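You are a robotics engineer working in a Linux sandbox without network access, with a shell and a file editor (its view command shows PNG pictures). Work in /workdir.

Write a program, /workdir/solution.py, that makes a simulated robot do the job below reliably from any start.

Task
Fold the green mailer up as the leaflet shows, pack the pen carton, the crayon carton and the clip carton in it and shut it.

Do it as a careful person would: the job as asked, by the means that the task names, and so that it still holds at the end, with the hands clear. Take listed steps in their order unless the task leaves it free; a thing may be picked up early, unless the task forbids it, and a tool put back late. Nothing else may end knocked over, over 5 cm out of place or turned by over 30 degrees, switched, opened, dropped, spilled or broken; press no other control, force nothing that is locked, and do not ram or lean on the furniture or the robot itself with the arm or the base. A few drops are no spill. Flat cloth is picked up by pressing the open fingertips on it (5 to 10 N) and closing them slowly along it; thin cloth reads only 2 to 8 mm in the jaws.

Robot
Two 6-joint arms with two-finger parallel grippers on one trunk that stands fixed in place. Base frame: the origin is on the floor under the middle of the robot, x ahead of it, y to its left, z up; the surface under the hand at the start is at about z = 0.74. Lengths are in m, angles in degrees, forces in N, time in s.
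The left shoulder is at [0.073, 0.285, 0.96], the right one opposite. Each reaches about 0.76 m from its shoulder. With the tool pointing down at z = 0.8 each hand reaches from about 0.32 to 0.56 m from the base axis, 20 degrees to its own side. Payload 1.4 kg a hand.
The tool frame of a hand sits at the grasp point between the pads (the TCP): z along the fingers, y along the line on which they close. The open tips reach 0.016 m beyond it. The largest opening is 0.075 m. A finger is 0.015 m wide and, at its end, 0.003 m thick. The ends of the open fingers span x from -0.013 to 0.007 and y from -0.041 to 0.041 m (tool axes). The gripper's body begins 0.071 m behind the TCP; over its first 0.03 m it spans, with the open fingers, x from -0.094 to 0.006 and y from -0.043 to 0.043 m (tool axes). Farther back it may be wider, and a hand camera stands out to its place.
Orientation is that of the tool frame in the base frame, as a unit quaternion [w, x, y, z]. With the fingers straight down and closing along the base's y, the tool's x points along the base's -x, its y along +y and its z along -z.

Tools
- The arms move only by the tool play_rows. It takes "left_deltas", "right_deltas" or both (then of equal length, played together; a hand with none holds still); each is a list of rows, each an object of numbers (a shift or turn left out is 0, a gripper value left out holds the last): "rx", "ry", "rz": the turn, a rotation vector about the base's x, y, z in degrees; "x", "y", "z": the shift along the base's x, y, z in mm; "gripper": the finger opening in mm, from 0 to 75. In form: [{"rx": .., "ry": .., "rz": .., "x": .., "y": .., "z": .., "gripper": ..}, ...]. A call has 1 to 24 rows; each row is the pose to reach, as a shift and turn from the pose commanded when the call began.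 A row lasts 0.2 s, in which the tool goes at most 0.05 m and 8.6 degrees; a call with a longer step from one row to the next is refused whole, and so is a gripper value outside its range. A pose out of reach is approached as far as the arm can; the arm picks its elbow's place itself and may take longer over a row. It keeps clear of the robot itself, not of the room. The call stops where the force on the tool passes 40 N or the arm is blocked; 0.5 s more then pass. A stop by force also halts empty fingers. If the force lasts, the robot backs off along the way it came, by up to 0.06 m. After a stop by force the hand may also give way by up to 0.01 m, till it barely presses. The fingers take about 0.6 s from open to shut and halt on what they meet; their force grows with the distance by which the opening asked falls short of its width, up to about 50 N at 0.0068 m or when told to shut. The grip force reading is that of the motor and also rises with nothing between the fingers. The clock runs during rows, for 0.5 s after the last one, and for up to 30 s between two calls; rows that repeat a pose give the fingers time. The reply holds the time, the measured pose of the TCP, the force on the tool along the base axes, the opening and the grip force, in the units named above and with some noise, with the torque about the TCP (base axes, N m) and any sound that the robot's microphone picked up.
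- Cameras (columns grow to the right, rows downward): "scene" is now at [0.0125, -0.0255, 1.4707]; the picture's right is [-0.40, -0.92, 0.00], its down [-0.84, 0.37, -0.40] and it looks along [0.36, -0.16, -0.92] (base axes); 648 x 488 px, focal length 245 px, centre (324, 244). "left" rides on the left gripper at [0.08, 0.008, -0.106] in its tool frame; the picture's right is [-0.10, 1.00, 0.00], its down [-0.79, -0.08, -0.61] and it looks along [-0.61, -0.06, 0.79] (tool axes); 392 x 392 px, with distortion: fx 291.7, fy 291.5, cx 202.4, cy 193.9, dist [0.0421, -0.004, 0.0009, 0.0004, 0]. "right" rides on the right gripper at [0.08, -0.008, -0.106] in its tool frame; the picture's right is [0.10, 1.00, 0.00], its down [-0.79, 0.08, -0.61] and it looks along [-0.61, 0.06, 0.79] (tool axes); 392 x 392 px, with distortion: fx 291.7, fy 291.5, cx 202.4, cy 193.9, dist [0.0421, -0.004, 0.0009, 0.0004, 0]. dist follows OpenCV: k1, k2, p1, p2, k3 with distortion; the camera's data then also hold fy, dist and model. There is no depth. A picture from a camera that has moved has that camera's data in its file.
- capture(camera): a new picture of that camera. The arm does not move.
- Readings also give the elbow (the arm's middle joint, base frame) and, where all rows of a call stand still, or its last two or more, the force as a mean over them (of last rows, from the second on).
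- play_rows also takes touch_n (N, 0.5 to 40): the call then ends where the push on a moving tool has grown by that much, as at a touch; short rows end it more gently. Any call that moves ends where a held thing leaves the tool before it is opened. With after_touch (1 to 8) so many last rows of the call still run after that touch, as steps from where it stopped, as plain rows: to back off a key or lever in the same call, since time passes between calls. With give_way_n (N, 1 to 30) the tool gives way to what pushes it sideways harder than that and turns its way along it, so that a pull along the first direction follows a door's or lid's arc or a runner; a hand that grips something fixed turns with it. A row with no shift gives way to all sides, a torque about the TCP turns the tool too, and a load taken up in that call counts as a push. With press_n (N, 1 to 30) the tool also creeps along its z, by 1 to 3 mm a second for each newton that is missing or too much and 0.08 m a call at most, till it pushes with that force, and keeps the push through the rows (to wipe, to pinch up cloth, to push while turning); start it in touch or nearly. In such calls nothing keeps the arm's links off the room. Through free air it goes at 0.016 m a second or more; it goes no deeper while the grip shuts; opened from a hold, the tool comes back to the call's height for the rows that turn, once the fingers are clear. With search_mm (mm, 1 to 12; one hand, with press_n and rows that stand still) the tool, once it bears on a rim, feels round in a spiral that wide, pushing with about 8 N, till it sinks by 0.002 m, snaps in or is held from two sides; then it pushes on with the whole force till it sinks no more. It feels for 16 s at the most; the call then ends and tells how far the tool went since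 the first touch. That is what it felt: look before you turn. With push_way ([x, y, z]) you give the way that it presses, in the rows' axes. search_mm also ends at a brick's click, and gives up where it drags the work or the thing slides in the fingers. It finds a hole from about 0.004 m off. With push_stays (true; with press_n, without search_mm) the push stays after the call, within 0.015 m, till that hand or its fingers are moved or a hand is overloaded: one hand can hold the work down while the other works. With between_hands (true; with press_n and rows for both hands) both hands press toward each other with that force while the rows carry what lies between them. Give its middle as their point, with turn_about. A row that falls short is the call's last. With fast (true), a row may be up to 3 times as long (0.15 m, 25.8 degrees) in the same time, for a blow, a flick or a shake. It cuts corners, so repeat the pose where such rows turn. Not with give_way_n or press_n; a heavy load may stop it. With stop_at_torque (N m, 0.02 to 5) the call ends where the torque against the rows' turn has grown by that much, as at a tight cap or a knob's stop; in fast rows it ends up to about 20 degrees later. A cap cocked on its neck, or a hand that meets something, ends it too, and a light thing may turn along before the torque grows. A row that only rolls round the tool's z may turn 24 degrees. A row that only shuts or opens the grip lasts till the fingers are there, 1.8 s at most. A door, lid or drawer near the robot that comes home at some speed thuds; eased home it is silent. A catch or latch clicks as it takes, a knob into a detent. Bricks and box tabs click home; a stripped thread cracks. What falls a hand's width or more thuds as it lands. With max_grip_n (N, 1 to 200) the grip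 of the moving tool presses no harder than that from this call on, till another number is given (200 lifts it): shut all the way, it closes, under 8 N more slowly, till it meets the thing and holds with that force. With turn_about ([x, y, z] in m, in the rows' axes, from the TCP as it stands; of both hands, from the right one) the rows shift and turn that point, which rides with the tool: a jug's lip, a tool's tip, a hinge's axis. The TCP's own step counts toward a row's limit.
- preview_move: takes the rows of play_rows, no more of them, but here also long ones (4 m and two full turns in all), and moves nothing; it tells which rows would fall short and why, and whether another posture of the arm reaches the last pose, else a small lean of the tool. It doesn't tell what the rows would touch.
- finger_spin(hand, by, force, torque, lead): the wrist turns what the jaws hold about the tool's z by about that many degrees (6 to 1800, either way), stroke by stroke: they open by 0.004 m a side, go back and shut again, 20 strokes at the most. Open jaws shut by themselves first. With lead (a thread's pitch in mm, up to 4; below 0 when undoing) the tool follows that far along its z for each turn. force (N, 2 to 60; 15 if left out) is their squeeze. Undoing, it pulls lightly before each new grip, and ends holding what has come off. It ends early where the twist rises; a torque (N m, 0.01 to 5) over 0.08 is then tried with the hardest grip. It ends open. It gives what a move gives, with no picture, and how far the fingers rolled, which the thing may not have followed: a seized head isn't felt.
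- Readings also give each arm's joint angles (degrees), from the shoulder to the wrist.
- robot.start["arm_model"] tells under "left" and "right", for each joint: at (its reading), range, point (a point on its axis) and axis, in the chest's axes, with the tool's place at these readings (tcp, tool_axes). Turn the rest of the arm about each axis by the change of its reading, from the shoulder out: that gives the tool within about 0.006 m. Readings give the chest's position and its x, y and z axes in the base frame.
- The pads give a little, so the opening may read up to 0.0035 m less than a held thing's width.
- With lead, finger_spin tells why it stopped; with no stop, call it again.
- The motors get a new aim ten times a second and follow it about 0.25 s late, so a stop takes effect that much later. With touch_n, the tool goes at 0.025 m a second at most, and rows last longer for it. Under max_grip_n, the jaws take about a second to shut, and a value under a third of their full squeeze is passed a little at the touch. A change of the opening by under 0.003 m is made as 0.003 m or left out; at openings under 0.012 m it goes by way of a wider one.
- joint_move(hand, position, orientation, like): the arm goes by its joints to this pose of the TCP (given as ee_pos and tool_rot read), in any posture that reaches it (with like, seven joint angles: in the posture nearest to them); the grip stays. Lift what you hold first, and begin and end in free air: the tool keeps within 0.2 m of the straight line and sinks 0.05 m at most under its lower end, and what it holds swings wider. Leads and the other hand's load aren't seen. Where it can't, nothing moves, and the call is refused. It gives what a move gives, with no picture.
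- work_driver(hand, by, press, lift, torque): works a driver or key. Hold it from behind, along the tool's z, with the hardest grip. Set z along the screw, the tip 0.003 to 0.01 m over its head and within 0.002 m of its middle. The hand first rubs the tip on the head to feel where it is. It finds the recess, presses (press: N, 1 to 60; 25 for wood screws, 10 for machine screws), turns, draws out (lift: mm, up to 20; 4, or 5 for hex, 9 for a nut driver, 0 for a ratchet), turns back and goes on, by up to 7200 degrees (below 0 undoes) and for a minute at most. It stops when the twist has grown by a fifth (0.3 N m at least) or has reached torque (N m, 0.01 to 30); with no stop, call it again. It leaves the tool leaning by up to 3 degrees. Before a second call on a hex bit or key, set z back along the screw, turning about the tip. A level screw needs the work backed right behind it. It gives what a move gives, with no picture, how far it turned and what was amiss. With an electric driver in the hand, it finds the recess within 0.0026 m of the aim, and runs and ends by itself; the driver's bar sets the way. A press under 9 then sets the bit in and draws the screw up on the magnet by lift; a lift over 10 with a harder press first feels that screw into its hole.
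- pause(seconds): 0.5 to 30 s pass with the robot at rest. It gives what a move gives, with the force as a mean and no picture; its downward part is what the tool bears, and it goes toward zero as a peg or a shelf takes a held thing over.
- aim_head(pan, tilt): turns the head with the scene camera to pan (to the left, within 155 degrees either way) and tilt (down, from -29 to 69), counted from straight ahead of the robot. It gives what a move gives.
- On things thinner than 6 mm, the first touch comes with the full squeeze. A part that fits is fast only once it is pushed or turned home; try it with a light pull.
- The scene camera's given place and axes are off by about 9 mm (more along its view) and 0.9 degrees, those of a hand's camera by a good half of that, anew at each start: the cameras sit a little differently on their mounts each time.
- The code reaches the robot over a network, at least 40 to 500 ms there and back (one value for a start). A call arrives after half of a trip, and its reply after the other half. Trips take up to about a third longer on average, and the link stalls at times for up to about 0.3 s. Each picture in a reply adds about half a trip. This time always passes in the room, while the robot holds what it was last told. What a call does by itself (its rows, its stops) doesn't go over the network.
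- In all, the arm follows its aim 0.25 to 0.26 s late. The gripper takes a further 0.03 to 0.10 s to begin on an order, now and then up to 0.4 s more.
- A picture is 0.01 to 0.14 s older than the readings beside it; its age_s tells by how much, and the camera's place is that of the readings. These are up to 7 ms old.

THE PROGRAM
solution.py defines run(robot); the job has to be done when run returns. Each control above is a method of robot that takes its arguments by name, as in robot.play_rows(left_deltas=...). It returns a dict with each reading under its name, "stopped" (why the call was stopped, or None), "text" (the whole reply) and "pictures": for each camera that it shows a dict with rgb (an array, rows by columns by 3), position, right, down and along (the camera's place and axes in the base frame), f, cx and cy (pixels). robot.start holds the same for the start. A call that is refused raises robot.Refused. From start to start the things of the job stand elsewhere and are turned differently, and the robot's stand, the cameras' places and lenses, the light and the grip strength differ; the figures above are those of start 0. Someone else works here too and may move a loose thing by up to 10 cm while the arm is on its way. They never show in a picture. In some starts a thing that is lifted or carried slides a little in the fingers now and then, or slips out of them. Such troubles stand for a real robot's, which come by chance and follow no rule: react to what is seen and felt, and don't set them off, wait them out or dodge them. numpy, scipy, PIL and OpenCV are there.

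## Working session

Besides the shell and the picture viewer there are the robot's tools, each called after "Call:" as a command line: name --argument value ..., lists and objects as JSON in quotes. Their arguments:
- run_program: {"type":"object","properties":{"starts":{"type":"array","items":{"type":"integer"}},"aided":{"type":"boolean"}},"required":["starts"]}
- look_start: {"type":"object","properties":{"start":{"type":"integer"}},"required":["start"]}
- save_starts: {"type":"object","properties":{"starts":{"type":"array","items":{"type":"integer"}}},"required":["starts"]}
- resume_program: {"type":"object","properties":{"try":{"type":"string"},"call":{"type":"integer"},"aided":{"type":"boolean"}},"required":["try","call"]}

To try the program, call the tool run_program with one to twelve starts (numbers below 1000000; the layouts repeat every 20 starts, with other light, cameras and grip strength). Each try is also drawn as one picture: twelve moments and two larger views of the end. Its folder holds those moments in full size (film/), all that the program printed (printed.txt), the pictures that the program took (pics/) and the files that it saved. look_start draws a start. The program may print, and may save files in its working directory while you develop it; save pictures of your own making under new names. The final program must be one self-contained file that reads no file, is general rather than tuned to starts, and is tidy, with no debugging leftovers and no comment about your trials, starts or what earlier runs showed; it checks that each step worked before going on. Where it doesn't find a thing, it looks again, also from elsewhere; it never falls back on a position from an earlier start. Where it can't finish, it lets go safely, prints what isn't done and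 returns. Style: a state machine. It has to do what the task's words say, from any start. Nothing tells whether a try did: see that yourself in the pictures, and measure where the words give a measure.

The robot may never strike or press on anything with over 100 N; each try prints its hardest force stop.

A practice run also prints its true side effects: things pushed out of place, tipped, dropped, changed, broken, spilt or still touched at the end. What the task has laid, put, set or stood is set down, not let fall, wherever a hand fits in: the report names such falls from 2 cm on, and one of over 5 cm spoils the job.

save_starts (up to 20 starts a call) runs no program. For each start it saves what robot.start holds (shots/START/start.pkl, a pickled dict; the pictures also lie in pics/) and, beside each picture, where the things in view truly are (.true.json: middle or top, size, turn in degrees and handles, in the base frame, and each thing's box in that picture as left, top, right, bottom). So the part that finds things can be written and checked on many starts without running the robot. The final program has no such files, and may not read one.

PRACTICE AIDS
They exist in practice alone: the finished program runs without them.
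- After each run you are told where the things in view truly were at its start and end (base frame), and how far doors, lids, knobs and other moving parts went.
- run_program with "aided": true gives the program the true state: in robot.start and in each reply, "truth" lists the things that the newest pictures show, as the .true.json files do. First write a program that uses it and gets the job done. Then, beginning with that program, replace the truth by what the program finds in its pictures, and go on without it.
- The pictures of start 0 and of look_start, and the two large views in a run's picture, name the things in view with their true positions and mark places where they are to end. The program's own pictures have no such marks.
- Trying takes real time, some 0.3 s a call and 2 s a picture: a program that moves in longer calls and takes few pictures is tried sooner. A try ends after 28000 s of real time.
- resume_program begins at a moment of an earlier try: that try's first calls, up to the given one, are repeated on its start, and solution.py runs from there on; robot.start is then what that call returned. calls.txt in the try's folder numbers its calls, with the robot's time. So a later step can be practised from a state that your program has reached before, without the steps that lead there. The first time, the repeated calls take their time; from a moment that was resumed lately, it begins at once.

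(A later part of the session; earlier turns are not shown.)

```bash
cd /workdir && ls && ls src dev && wc -l src/*.py dev/*.py
```

```text
dev
pics
runs
shots
solution.py
src
start0
v
dev:
base.py
c1.py
c2.py
c3.py
c4.py
calib0.pkl
calib0.py
chk.py
e1.py
e2.py
e3.py
e4.py
e5.py
e6.py
e7.py
e8.py
fitko.py
g1.py
geo.py
harness.py
k0.py
k1.py
k10.py
k2.py
k3.py
k4.py
k5.py
k6.py
k7.py
k8.py
k9.py
kin.py
ko.npy
lib0.py
lib1.py
lib2.py
mk.py
mk2.py
model.py
o.sh
rect.py
sheet.py
show.py
src_v1
stages.py
t.py
top.py
top2.py
true_poses.npy
viz.py
x1.py
x2.py
x3.py
x4.py
x5.py
y1.py
y2.py
y3.py
y4.py
y5.py
z1.py
z10.py
z11.py
z12.py
z13.py
z2.py
z3.py
z4.py
z5.py
z6.py
z7.py
z8.py
z9.py

src:
a_geo.py
b_model.py
c_sight.py
d_hands.py
e_steps.py
f_walls.py
g_sides.py
   121 src/a_geo.py
   140 src/b_model.py
   270 src/c_sight.py
   205 src/d_hands.py
   173 src/e_steps.py
   114 src/f_walls.py
    95 src/g_sides.py
     9 dev/base.py
    11 dev/c1.py
     5 dev/c2.py
    23 dev/c3.py
     9 dev/c4.py
    50 dev/calib0.py
    58 dev/chk.py
    32 dev/e1.py
    28 dev/e2.py
    41 dev/e3.py
    24 dev/e4.py
    28 dev/e5.py
    33 dev/e6.py
    12 dev/e7.py
    18 dev/e8.py
    45 dev/fitko.py
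    14 dev/g1.py
    20 dev/geo.py
    68 dev/harness.py
    15 dev/k0.py
    15 dev/k1.py
    11 dev/k10.py
    15 dev/k2.py
    11 dev/k3.py
     8 dev/k4.py
    12 dev/k5.py
     6 dev/k6.py
    15 dev/k7.py
    11 dev/k8.py
     7 dev/k9.py
    38 dev/kin.py
    35 dev/lib0.py
   113 dev/lib1.py
   139 dev/lib2.py
     7 dev/mk.py
     7 dev/mk2.py
    32 dev/model.py
    16 dev/rect.py
    16 dev/sheet.py
    22 dev/show.py
    27 dev/stages.py
    27 dev/t.py
     9 dev/top.py
    13 dev/top2.py
    15 dev/viz.py
     8 dev/x1.py
    10 dev/x2.py
    24 dev/x3.py
    19 dev/x4.py
    10 dev/x5.py
    14 dev/y1.py
    27 dev/y2.py
    28 dev/y3.py
     6 dev/y4.py
    38 dev/y5.py
     7 dev/z1.py
     7 dev/z10.py
    24 dev/z11.py
    14 dev/z12.py
     4 dev/z13.py
     4 dev/z2.py
     5 dev/z3.py
     4 dev/z4.py
     7 dev/z5.py
    19 dev/z6.py
    13 dev/z7.py
     6 dev/z8.py
    22 dev/z9.py
  2608 total
```

```bash
cd /workdir && cat src/a_geo.py src/b_model.py
```

```text
"""Fold the green mailer, pack the three cartons in it and shut it.

Lengths are in mm and angles in degrees, except joint angles (rad). Work is
planned in the mailer's frame: u from the front wall toward the lid, v to the
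left, z up from the table.
"""
import cv2
import numpy as np
from scipy.ndimage import map_coordinates
from scipy.spatial.transform import Rotation

TABLE_Z = 740.0
HANDS = ('left', 'right')
SIDE = {'left': 1, 'right': -1}
OTHER = {'left': 'right', 'right': 'left'}
UP = np.array([0.0, 0.0, 1.0])


class Trouble(Exception):
    """A step cannot go on as planned."""


# ------------------------------------------------------------------ geometry

def vec(*values):
    return np.array(values, float)


def unit(v):
    return v / (np.linalg.norm(v, axis=-1, keepdims=True) + 1e-12)


def spin(rotvec):
    """Rotation matrix of a rotation vector in rad."""
    return cv2.Rodrigues(np.array(rotvec, float))[0]


def turn(*rotvec):
    """Rotation matrix of a rotation vector in degrees."""
    return spin(np.radians(rotvec))


def rotvec(R):
    return Rotation.from_matrix(R).as_rotvec()


def aim(yaw=0.0, ahead=0.0, left=0.0):
    """Tool axes with the fingers down, yawed, then tipped toward +u and +v."""
    return turn(left, -ahead, 0) @ turn(0, 0, yaw) @ np.diag([-1.0, 1.0, -1.0])


def twist_about(axes, points):
    """Twists (shift, turn) of unit turns about these axes through these points."""
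    return np.hstack([np.cross(points, axes), axes])


def twist_along(axes):
    return np.hstack([axes, np.zeros_like(axes)])


# ------------------------------------------------------------ arm kinematics

JOINT_AT = vec([0, 0, 0], [20, 0, 0], [20, 0, 264], [-40, 0, 509], [-40, 0, 583], [-40, 0, 618.3])
TCP_AT = vec(4, 0, 749.4)
JOINT_ZERO = np.radians([0, 0, 0, 0, 90, 0])
JOINT_MIN = np.radians([-148, -88, 2, -88, 2, -118])
JOINT_MAX = np.radians([173, 118, 175, 88, 178, 118])
JOINT_STIFFNESS = vec(80, 80, 80, 10, 10, 10) * 1000        # N mm / rad
JOINT_DRAG = np.radians([0.2, 0.62, 0.4, 0.27, 0.36, 0.25])  # lag due to friction
TIP = vec(0, 0, 16)


def forward(hand, q):
    """TCP, tool axes, and a point and the direction of each joint's axis."""
    s = -SIDE[hand]
    local = vec([0, 0, s], [0, 1, 0], [0, 1, 0], [0, 1, 0], [s, 0, 0], [0, 0, s])
    R, t = np.eye(3), vec(60, -300 * s, 960)
    points, axes = [], []
    for at, axis, angle in zip(JOINT_AT, local, q - JOINT_ZERO):
        points.append(R @ at + t)
        axes.append(R @ axis)
        R = R @ spin(axis * angle)
        t = points[-1] - R @ at
    return R @ TCP_AT + t, R, np.array(points), np.array(axes)


def inverse(hand, p, R, q):
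    """Joint angles near q that bring the TCP to (p, R), and the miss in mm."""
    for _ in range(40):
        p_now, R_now, points, axes = forward(hand, q)
        miss = np.r_[p - p_now, 200 * rotvec(R @ R_now.T)]
        if np.linalg.norm(miss) < 0.02:
            break
        J = np.vstack([np.cross(axes, p_now - points).T, 200 * axes.T])
        step = np.linalg.solve(J.T @ J + 100 * np.eye(6), J.T @ miss)
        q = np.clip(q + step * min(1, 0.4 / np.abs(step).max()), JOINT_MIN, JOINT_MAX)
    return q, np.linalg.norm(miss)


def levers(hand, q, point):
    """How this point of the tool moves with each joint."""
    p, R, points, axes = forward(hand, q)
    return np.cross(axes, p + R @ point - points)


def compliance(hand, q, point):
    """How far this point of the tool gives per newton."""
    J = levers(hand, q, point)
    return J.T @ (J / JOINT_STIFFNESS[:, None])


def read_pose(reply, hand):
    w, x, y, z = reply[hand + '_tool_rot']
    return 1000 * vec(*reply[hand + '_ee_pos']), Rotation.from_quat([x, y, z, w]).as_matrix()


def read_joints(reply, hand):
    q = np.radians(np.delete(reply[hand + '_joint angles'], 2))
    return inverse(hand, *read_pose(reply, hand), q)[0]


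# ---------------------------------------------------------------- the mailer

BOARD = 3.0


def cut_pattern():
    """Panel name -> (parent, point on its hinge, hinge axis, outline when flat)."""
    notch = [(-129.3 + 10 * np.sin(a), 10 * np.cos(a)) for a in np.linspace(0, np.pi, 5)]
    corner = [(285, 87), (295, 84.3), (302.3, 77), (305, 67)]
    panels = {
        'base': (None, None, None, [(-56.5, -103.4), (56.5, -103.4), (56.5, 103.4), (-56.5, 103.4)]),
        'front wall': ('base', (-56.5, 0), (0, 1),
                       [(-56.5, -100), (-56.5, 100), (-129.3, 100)] + notch + [(-129.3, -100)]),
        'back wall': ('base', (56.5, 0), (0, -1), [(56.5, -100), (129.5, -100), (129.5, 100), (56.5, 100)]),
        'lid': ('back wall', (129.5, 0), (0, -1), [(129.5, -92), (239.3, -92), (239.3, 92), (129.5, 92)]),
        'tuck flap': ('lid', (239.3, 0), (0, -1),
                      [(239.3, -87)] + [(u, -v) for u, v in corner] + corner[::-1] + [(239.3, 87)]),
    }
    ear = [(59.5, 100), (126.7, 100), (126.7, 126.5), (111.3, 150.8), (62.5, 150.8), (59.5, 147)]
    flaps = {
        'front ear': ('front wall', 100, [(-u, v) for u, v in ear]),
        'back ear': ('back wall', 100, ear),
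        'outer wall': ('base', 103.4, [(-57.3, 103.4), (57.3, 103.4), (57.3, 176.4), (-57.3, 176.4)]),
        'wall top': ('{} outer wall', 176.4, [(-53, 176.4), (53, 176.4), (53, 183.1), (-53, 183.1)]),
        'inner wall': ('{} wall top', 183.1, [(-53, 183.1), (53, 183.1), (49.7, 252), (-49.7, 252)]),
        'lid wing': ('lid', 92, [(132, 92), (233, 92), (210, 154.5), (178.5, 154.5), (158, 138), (143, 120), (135, 104)]),
    }
    for side, s in SIDE.items():
        for name, (parent, hinge, outline) in flaps.items():
            panels[f'{side} {name}'] = (parent.format(side), (0, s * hinge), (s, 0),
                                        [(u, s * v) for u, v in outline])
    return panels


PANELS = cut_pattern()
NAMES = list(PANELS)
HINGES = NAMES[1:]


def fold_frames(angles):
    """Panel name -> (R, t) from flat coordinates to the mailer's frame."""
    frames = {'base': (np.eye(3), np.zeros(3))}
    for name in HINGES:
        parent, point, axis, _ = PANELS[name]
        R, c = turn(*vec(*axis, 0) * angles.get(name, 0)), vec(*point, BOARD / 2)
        Rp, tp = frames[parent]
        frames[name] = (Rp @ R, Rp @ (c - R @ c) + tp)
    return frames


def ride(panel, angles, point, axes):
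    """Where a pose fixed to a flat panel is at these hinge angles."""
    R, t = fold_frames(angles)[panel]
    return R @ vec(*point) + t, R @ axes


def panel_map():
    """Index of the panel at each half millimetre of the flat blank, or -1."""
    image = np.full((1400, 1400), -1, np.int16)
    for i, name in enumerate(NAMES):
        cv2.fillPoly(image, [np.int32((np.array(PANELS[name][3]) * 2 + 700) * 16)], i, shift=4)
    return image


PANEL_MAP = panel_map()


def panel_at(points):
    cell = np.clip(np.round(points[..., :2] * 2 + 700), 0, 1399).astype(int)
    return PANEL_MAP[cell[..., 1], cell[..., 0]]


def outline_samples():
    """Points along all panel edges: panel index, place, outward direction."""
    rows = []
    for i, name in enumerate(NAMES):
        corners = np.array(PANELS[name][3], float)
        for a, b in zip(corners, np.roll(corners, -1, 0)):
            length = np.linalg.norm(b - a)
            along = (b - a) / length
            out = vec(along[1], -along[0])
            if panel_at((a + b) / 2 + out) == i:
                out = -out
            for s in np.arange(4, length - 3, 4) if length > 11 else []:
                p = a + along * s
                if not (abs(p[1]) > 250 and 16 < abs(p[0]) < 44):      # the tabs
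                    rows.append([i, *p, BOARD / 2, *out, 0])
    rows = np.array(rows)
    return rows[:, 0].astype(int), rows[:, 1:4], rows[:, 4:7]


def carriers():
    """For each panel, which hinges move it."""
    table = np.zeros((len(NAMES), len(HINGES)))
    for i, name in enumerate(NAMES):
        while name != 'base':
            table[i, HINGES.index(name)] = 1
            name = PANELS[name][0]
    return table


EDGE_PANEL, EDGE_POINT, EDGE_OUT = outline_samples()
CARRIERS = carriers()


class Shape:
    """The mailer at one pose (x, y, yaw in rad) and set of hinge angles."""

    def __init__(self, pose, angles):
        self.origin, self.axes = vec(pose[0], pose[1], TABLE_Z), spin(UP * pose[2])
        frames = fold_frames(angles)
        self.R = np.array([self.axes @ frames[n][0] for n in NAMES])
        self.t = np.array([self.axes @ frames[n][1] + self.origin for n in NAMES])

    def edges(self):
        """Edge points, their outward directions and their panels' normals."""
        R = self.R[EDGE_PANEL]
        return (np.einsum('nij,nj->ni', R, EDGE_POINT) + self.t[EDGE_PANEL],
                np.einsum('nij,nj->ni', R, EDGE_OUT), R[:, :, 2])

    def twists(self):
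        """Twists of the three pose values and of the hinges (per degree)."""
        axes = np.array([R @ vec(*PANELS[n][2], 0) for n, R in zip(HINGES, self.R[1:])])
        points = np.array([R @ vec(*PANELS[n][1], BOARD / 2) + t
                           for n, R, t in zip(HINGES, self.R[1:], self.t[1:])])
        pose = np.vstack([twist_along(np.eye(3)[:2]), twist_about(UP[None], self.origin[None])])
        return pose, np.radians(twist_about(axes, points))

    def hit(self, eye, rays):
        """Index of the first panel that each ray meets (or -1), and how far along."""
        first, reach = np.full(len(rays), -1), np.full(len(rays), np.inf)
        for i, (R, t) in enumerate(zip(self.R, self.t)):
            o, d = R.T @ (eye - t), rays @ R
            for face in (0, BOARD):
                k = (face - o[2]) / np.where(np.abs(d[:, 2]) < 1e-9, 1e-9, d[:, 2])
                met = (k > 0) & (k < reach) & (panel_at(o + k[:, None] * d) == i)
                first[met], reach[met] = i, k[met]
        return first, reach
```

```bash
cd /workdir && cat src/d_hands.py src/e_steps.py
```

```text
# -------------------------------------------------------------------- moving

class Goal:
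    """Where a fingertip is to be (mailer frame), and the force it is to exert.

    finger: 0 for the point between the tips, +1 or -1 for the pad of the finger
    on that side of the tool's y.
    """

    def __init__(self, tip, axes, grip, finger=0, force=(0, 0, 0)):
        self.tip, self.axes, self.grip = vec(*tip), axes, grip
        self.finger, self.force = finger, vec(*force)


class Arm:
    """What one arm was last told: q without, and cmd with the give of its joints."""

    def __init__(self, hand, reply):
        self.hand, self.grip = hand, 1000 * reply[hand + '_gripper_width']
        self.restart(reply)

    def restart(self, reply):
        self.q = read_joints(reply, self.hand)
        self.cmd = read_pose(reply, self.hand)
        self.force, self.drag, self.pressing = np.zeros(3), np.zeros(6), None

    def order(self, q, push):
        """Joint command that reaches q against friction and the joint torques push."""
        self.drag = np.clip(self.drag + (q - self.q) / np.radians(0.25), -1, 1)
        self.q = q
        return np.clip(q + self.drag * JOINT_DRAG + push / JOINT_STIFFNESS, JOINT_MIN, JOINT_MAX)


class Hands:
    """Both arms, moved in the mailer's frame with the calibration applied."""
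    ROW_S = 0.2
    MAX_GIVE = 27.0

    def __init__(self, robot, sight):
        self.robot, self.sight, self.reply = robot, sight, robot.start
        self.arms = {hand: Arm(hand, robot.start) for hand in HANDS}
        self.sounds = []

    def joints(self):
        return {hand: read_joints(self.reply, hand) for hand in HANDS}

    def frame(self):
        return vec(*self.sight.pose[:2], TABLE_Z), spin(UP * self.sight.pose[2])

    def tool(self, hand, planned=False):
        """The TCP and the tool's axes in the mailer's frame."""
        q = self.arms[hand].q if planned else read_joints(self.reply, hand)
        p, R = forward(hand, q + self.sight.offsets(hand))[:2]
        origin, axes = self.frame()
        return axes.T @ (p - origin), axes.T @ R

    def tip(self, hand, finger=0):
        p, R = self.tool(hand)
        return p + R @ (TIP + vec(0, finger * self.opening(hand) / 2, 0))

    def opening(self, hand):
        return 1000 * self.reply[hand + '_gripper_width']

    def solve(self, hand, tip, R, point, q):
        origin, axes = self.frame()
        offsets = self.sight.offsets(hand)
        q, miss = inverse(hand, origin + axes @ (tip - R @ point), axes @ R, q + offsets)
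        if miss > 3:
            raise Trouble(f'the {hand} hand cannot reach {np.round(tip)}: {np.degrees(q).round()}')
        return q - offsets

    def posture(self, hand, goal):
        point = TIP + vec(0, goal.finger * goal.grip / 2, 0)
        seed = np.radians([20, 35, 85, 60, 90, 0])
        return self.solve(hand, goal.tip, goal.axes, point, seed)

    def torques(self, hand, q, point, force):
        """Joint torques of a force at this point of the tool, limited by the arm's give."""
        force, sinking = self.frame()[1] @ force, compliance(hand, q, point)[2]
        excess = max(0, -sinking @ force - self.MAX_GIVE)
        return levers(hand, q, point) @ (force + UP * excess / sinking[2])

    @staticmethod
    def fractions(count, last):
        """Shares of a leg at which its rows lie; the last leg ends gently."""
        shares = list(np.arange(1, count + 1) / count)
        return shares[:-1] + [1 - 0.4 / count, 1 - 0.1 / count, 1] if last and count > 1 else shares

    def move(self, speed=120, rate=30, options=None, **paths):
        """Straight legs through the goals; both hands' legs run in step."""
        paths = {h: [g] if isinstance(g, Goal) else g for h, g in paths.items()}
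        legs = len(next(iter(paths.values())))
        saved = {h: dict(vars(self.arms[h])) for h in paths}
        rows = {h: [] for h in paths}
        try:
            for k in range(legs):
                starts, count = {}, 1
                for hand, goals in paths.items():
                    goal, arm = goals[k], self.arms[hand]
                    p, R = self.tool(hand, planned=True)
                    tip = p + R @ (TIP + vec(0, goal.finger * arm.grip / 2, 0))
                    swing = rotvec(goal.axes @ R.T)
                    starts[hand] = tip, R, swing, arm.grip, arm.force
                    count = max(count, np.linalg.norm(goal.tip - tip) / speed / self.ROW_S,
                                np.degrees(np.linalg.norm(swing)) / rate / self.ROW_S,
                                np.linalg.norm(goal.force - arm.force) / 6)
                for t in self.fractions(int(np.ceil(count - 0.05)), k == legs - 1):
                    for hand, goals in paths.items():
                        goal, arm = goals[k], self.arms[hand]
                        tip, R, swing, grip, force = starts[hand]
                        arm.grip, arm.force = grip + t * (goal.grip - grip), force + t * (goal.force - force)
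                        point = TIP + vec(0, goal.finger * arm.grip / 2, 0)
                        q = self.solve(hand, tip + t * (goal.tip - tip), spin(swing * t) @ R, point, arm.q)
                        rows[hand].append((arm.order(q, self.torques(hand, q, point, arm.force)), arm.grip))
        except Trouble:
            for hand in paths:
                vars(self.arms[hand]).update(saved[hand])
            raise
        self.play(rows, options)

    def press(self, hand, force, grips=()):
        """From a light touch, build up this force at the fingertips and keep it, then go through the grips."""
        arm, force = self.arms[hand], self.frame()[1] @ force
        give = compliance(hand, arm.q, TIP) @ force
        way = arm.pressing = unit(give)
        calls = [[{'gripper': float(grip)} for grip in grips]] if len(grips) else \
            [[{}] * 16] * (1 + int(np.linalg.norm(give) > 105))
        for rows in calls:
            self.send(press_n=float(way @ force), push_way=way.tolist(), push_stays=True, **{hand + '_deltas': rows})
        arm.grip = grips[-1] if len(grips) else arm.grip

    def ease(self, hand):
        """Take the press back, the way it was built up, till the fingertips come free."""
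        arm, level = self.arms[hand], self.tip(hand)[2]
        for _ in range(14):
            step = np.clip(3 * (self.reply[hand + '_ft_force'][2] - 3), 10, 45)
            self.reply = self.robot.play_rows(**{hand + '_deltas': [dict(zip('xyz', (-step * arm.pressing).tolist()))]})
            if self.tip(hand)[2] > level + 7:
                break
        arm.restart(self.reply)

    def resync(self, hand):
        """In free air, bring the robot's command and our record of it together again."""
        reply = self.reply
        self.reply = self.robot.joint_move(hand=hand, position=reply[hand + '_ee_pos'],
                                           orientation=reply[hand + '_tool_rot'], like=reply[hand + '_joint angles'])
        self.arms[hand].restart(reply)

    def swing(self, **paths):
        """Through free air to the goals, by the shortest way of the joints."""
        paths = {h: [g] if isinstance(g, Goal) else g for h, g in paths.items()}
        targets = {h: [self.posture(h, goal) for goal in goals] for h, goals in paths.items()}
        legs = len(next(iter(paths.values())))
        rows = {h: [] for h in paths}
        for k in range(legs):
            starts, count = {h: self.arms[h].q for h in paths}, 1
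            for hand in paths:
                poses = [forward(hand, q)[:2] for q in np.linspace(starts[hand], targets[hand][k], 7)]
                count = max(count, *(6 * self.step_size(a, b) / 0.85 for a, b in zip(poses, poses[1:])))
            for t in self.fractions(int(np.ceil(count)), k == legs - 1):
                for hand in paths:
                    arm = self.arms[hand]
                    arm.grip, arm.force = paths[hand][k].grip, np.zeros(3)
                    q = starts[hand] + t * (targets[hand][k] - starts[hand])
                    rows[hand].append((arm.order(q, 0), arm.grip))
        self.play(rows)

    @staticmethod
    def step_size(a, b):
        """A step between two poses as a share of the longest row allowed."""
        return max(np.linalg.norm(b[0] - a[0]) / 47, np.degrees(np.linalg.norm(rotvec(b[1] @ a[1].T))) / 8.2)

    def play(self, rows, options=None):
        """Play rows of (joint command, opening)."""
        poses, last = {h: [] for h in rows}, {h: self.arms[h].cmd for h in rows}
        for row in zip(*rows.values()):
            ends = {h: forward(h, q)[:2] for h, (q, _) in zip(rows, row)}
            parts = max(1, int(np.ceil(max(self.step_size(last[h], ends[h]) for h in rows))))
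            for h, (_, grip) in zip(rows, row):
                (p, R), swing = last[h], rotvec(ends[h][1] @ last[h][1].T)
                poses[h] += [(p + t * (ends[h][0] - p), spin(swing * t) @ R, grip)
                             for t in np.arange(1, parts + 1) / parts]
            last = ends
        total = len(next(iter(poses.values())))
        for chunk in np.array_split(np.arange(total), int(np.ceil(total / 24))):
            deltas = {}
            for hand in rows:
                arm, deltas[hand + '_deltas'] = self.arms[hand], []
                for p, R, grip in (poses[hand][i] for i in chunk):
                    values = np.r_[p - arm.cmd[0], np.degrees(rotvec(R @ arm.cmd[1].T)), np.clip(grip, 0, 75)]
                    deltas[hand + '_deltas'].append(
                        dict(zip(('x', 'y', 'z', 'rx', 'ry', 'rz', 'gripper'), values.tolist())))
                arm.cmd = poses[hand][chunk[-1]][:2]
            self.send(**deltas, **(options or {}))

    def send(self, **call):
        self.reply = self.robot.play_rows(**call)
        self.sounds += [str(v) for k, v in self.reply.items() if 'sound' in k or 'heard' in k]
        short = [value for key, value in self.reply.items() if 'out of reach' in key]
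        if self.reply['stopped'] or short:
            for arm in self.arms.values():
                arm.restart(self.reply)
            raise Trouble(f'a move was broken off: {self.reply["stopped"] or short[0]}')


# ------------------------------------------------------------------- the job

def mirrored(hand, u, out, z):
    """A point `out` mm from the middle line toward this hand's side."""
    return vec(u, SIDE[hand] * out, z)


def lean(hand, yaw, ahead, inward):
    """Tool axes as given for the right hand, mirrored for the left one."""
    return aim(-SIDE[hand] * yaw, ahead, -SIDE[hand] * inward)


def pointing(way, camera_side):
    """Tool axes with the fingers along `way` and the camera toward `camera_side`."""
    z = unit(vec(*way))
    x = unit(vec(*camera_side) - z * (z @ camera_side))
    return np.c_[x, np.cross(z, x), z]


def blend(x, *knots):
    """Linear interpolation between knots (x, value, ...)."""
    knots = np.array(knots, float)
    return vec(*(np.interp(x, knots[:, 0], column) for column in knots.T[1:]))


def rest_angle(bent):
    """Where a crease springs back to after it was bent this far."""
    return np.sign(bent) * 0.575 * max(abs(bent) - 12, 0)


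def on_wall(hinge, angle, radius, v):
    """A point on a wall that turns about the line u = hinge, and the way it moves there.

    The angle counts from the +u direction upward.
    """
    a = np.radians(angle)
    return vec(hinge + radius * np.cos(a), v, BOARD / 2 + radius * np.sin(a)), vec(-np.sin(a), 0, np.cos(a))


class Job:
    def __init__(self, robot):
        self.robot = robot
        self.sight = Sight(robot.start)
        self.hands = Hands(robot, self.sight)

    def picture(self, camera):
        picture = self.robot.capture(camera=camera)['pictures'][camera]
        return self.sight.view(camera, picture, self.hands.joints())

    def look(self, cameras=('scene',), expect=None, spread=8):
        self.sight.loosen(self.sight.pose.copy())
        self.sight.expect(expect or {}, spread)
        return self.sight.fit([self.picture(c) for c in cameras])

    @staticmethod
    def aside(hand):
        return Goal(mirrored(hand, -40, 260, 170), lean(hand, 70, 0, 30), 75)

    def park(self):
        self.hands.swing(**{h: self.aside(h) for h in HANDS})

    def survey(self):
        self.sight.loosen((330, -40, 0))
        self.hands.reply = self.robot.aim_head(pan=0, tilt=62)
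        self.hands.swing(**{h: Goal(mirrored(h, -40, 330, 200), lean(h, 70, 0, 20), 75) for h in HANDS})
        view = self.picture('scene')
        score, pose = self.sight.search(view, np.radians(np.arange(-32, 33, 4)))
        self.sight.loosen(pose)
        self.sight.fit([view])

    def calibrate(self):
        stations = [((-20, 190, 150), (0, 0, 15)), ((130, 130, 70), (0, 25, 10)), ((10, 230, 60), (0, 0, 10)),
                    ((0, 130, 120), (0, 10, 50)), ((30, 150, 90), (-70, 0, 45)), ((-60, 130, 60), (90, 10, 10)),
                    ((0, 150, 70), (80, 10, 30))]
        shots = []
        for place, tilt in stations:
            self.hands.swing(**{h: Goal(mirrored(h, *place), lean(h, *tilt), 75) for h in HANDS})
            shots.append([self.picture(h) for h in HANDS])
        for k, hand in enumerate(HANDS):
            self.sight.fit_fingertips(hand, [views[k] for views in shots], self.hands.opening(hand))
        self.sight.fit(shots[0], (30, 25, 20, 14, 10, 7, 5, 4, 3))
        for views in shots[1:]:
            self.sight.fit(views)

    def hold(self, hand, u, out, tilt, force=20, brace=(0, 0)):
        axes, spot = lean(hand, *tilt), mirrored(hand, u, out, BOARD)
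        self.hands.swing(**{hand: Goal(spot + 120 * UP, axes, 0)})
        self.hands.move(**{hand: Goal(spot + 8 * UP, axes, 0)})
        self.hands.move(**{hand: [Goal(spot, axes, 0), Goal(spot, axes, 0, force=-8 * UP)]}, speed=25)
        self.hands.press(hand, vec(*brace, -force))

    def unhold(self, hand, *way):
        """Let go of the mailer, leaving straight up or by way of these points."""
        self.hands.ease(hand)
        if way:
            axes = self.hands.tool(hand)[1]
            self.hands.move(**{hand: [Goal(point, axes, 0) for point in way]})
        else:
            self.lift(hand, height=120)
        self.hands.resync(hand)

    def lift(self, *hands, height=110):
        paths = {}
        for hand in hands:
            p, R = self.hands.tool(hand, planned=True)
            tip, grip = p + R @ TIP, self.hands.arms[hand].grip
            paths[hand] = [Goal(tip, R, grip), Goal(tip + 8 * UP, R, grip), Goal((*tip[:2], height), R, grip)]
        self.hands.move(**paths)

    def drag(self, pose, press=4.0, friction=0.45):
        origin, axes = self.hands.frame()
        shift, yaw = axes.T @ (vec(*pose[:2], TABLE_Z) - origin), pose[2] - self.sight.pose[2]
        spots = {hand: mirrored(hand, -10, 95, BOARD) for hand in HANDS}
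        tilt = {hand: lean(hand, 80, 5, 15) for hand in HANDS}
        self.hands.swing(**{h: Goal(spots[h] + 100 * UP, tilt[h], 0) for h in HANDS})
        self.hands.move(**{h: Goal(spots[h] + 8 * UP, tilt[h], 0) for h in HANDS})
        self.hands.move(**{h: [Goal(spots[h], tilt[h], 0), Goal(spots[h], tilt[h], 0, force=-press * UP)]
                           for h in HANDS}, speed=25)
        ends = {h: spin(UP * yaw) @ (self.hands.tip(h) * (1, 1, 0) + BOARD * UP) + shift for h in HANDS}
        for _ in range(3):
            misses = {h: (ends[h] - self.hands.tip(h)) * (1, 1, 0) for h in HANDS}
            if max(np.linalg.norm(miss) for miss in misses.values()) < 8:
                break
            self.hands.move(**{h: Goal(ends[h], spin(UP * yaw) @ tilt[h], 0,
                                       force=press * (friction * miss / max(np.linalg.norm(miss), 8) - UP))
                               for h, miss in misses.items()}, speed=80)
            friction += 0.1
        self.lift(*HANDS)
        self.sight.loosen(pose)

    def sweep(self, hand, goal_at, start, end, step=18, most=6.0):
        """Push a flap from angle to angle, following it and pushing harder where it stalls.

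        goal_at(angle, extra) is the finger's goal with `extra` newtons more than usual.
        """
        angles = np.arange(start - 30, end + 20, 1.0)
        tips = np.array([goal_at(a, 0).tip for a in angles])
        angle, extra = start, 0.0
        for _ in range(int((end - start) / step) + 7):
            aimed = min(angle + step, end + 2)
            goal = goal_at(aimed, extra)
            self.hands.move(**{hand: goal}, speed=80)
            angle = angles[np.linalg.norm(tips - self.hands.tip(hand, goal.finger), axis=1).argmin()]
            self.note(f'  a{angle:.0f}/{aimed:.0f}+{extra:.1f}', hand, goal.finger, ('scene',))
            if angle > end - 3:
                break
            extra = np.clip(extra + 0.15 * (aimed - angle - 2), -2, most)
        return angle

    def peel(self, hand, edge, inward, length, axes, grip, top=45, push=6.5, lift=2.5):
        """Lift a flat flap by the friction of a finger that is pushed against its edge."""
        edge, d = vec(*edge, 0), vec(*inward, 0)
        finger = -int(np.sign(axes[:, 1] @ d))

        def go(*steps, **how):
            self.hands.move(**{hand: [Goal(tip, axes, grip, finger, force) for tip, force in steps]}, **how)
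            return self.hands.tip(hand, finger)
        free, start = np.zeros(3), edge - 7 * d
        go((start - 3 * d + 40 * UP, free), (start + 8 * UP, free))
        edge[2] = go((start, free), (start, -2 * UP), speed=25)[2]
        self.note('landed', hand, finger)
        go(*[(edge + 2 * d, 0.4 * push * d - 2 * UP)] * 2)
        self.note('slid', hand, finger)
        edge = go(*[(edge + 2 * d, push * d - 2.5 * UP)] * 2)
        self.note('engaged', hand, finger)
        path = []
        for t in np.radians(np.arange(7.5, top + 1, 7.5)):
            out, up = -d * np.cos(t) + UP * np.sin(t), d * np.sin(t) + UP * np.cos(t)
            path.append((edge + length * d + length * out, -push * out + lift * up))
        tip = go(*path)
        self.note('peeled', hand, finger)
        return tip, finger
```

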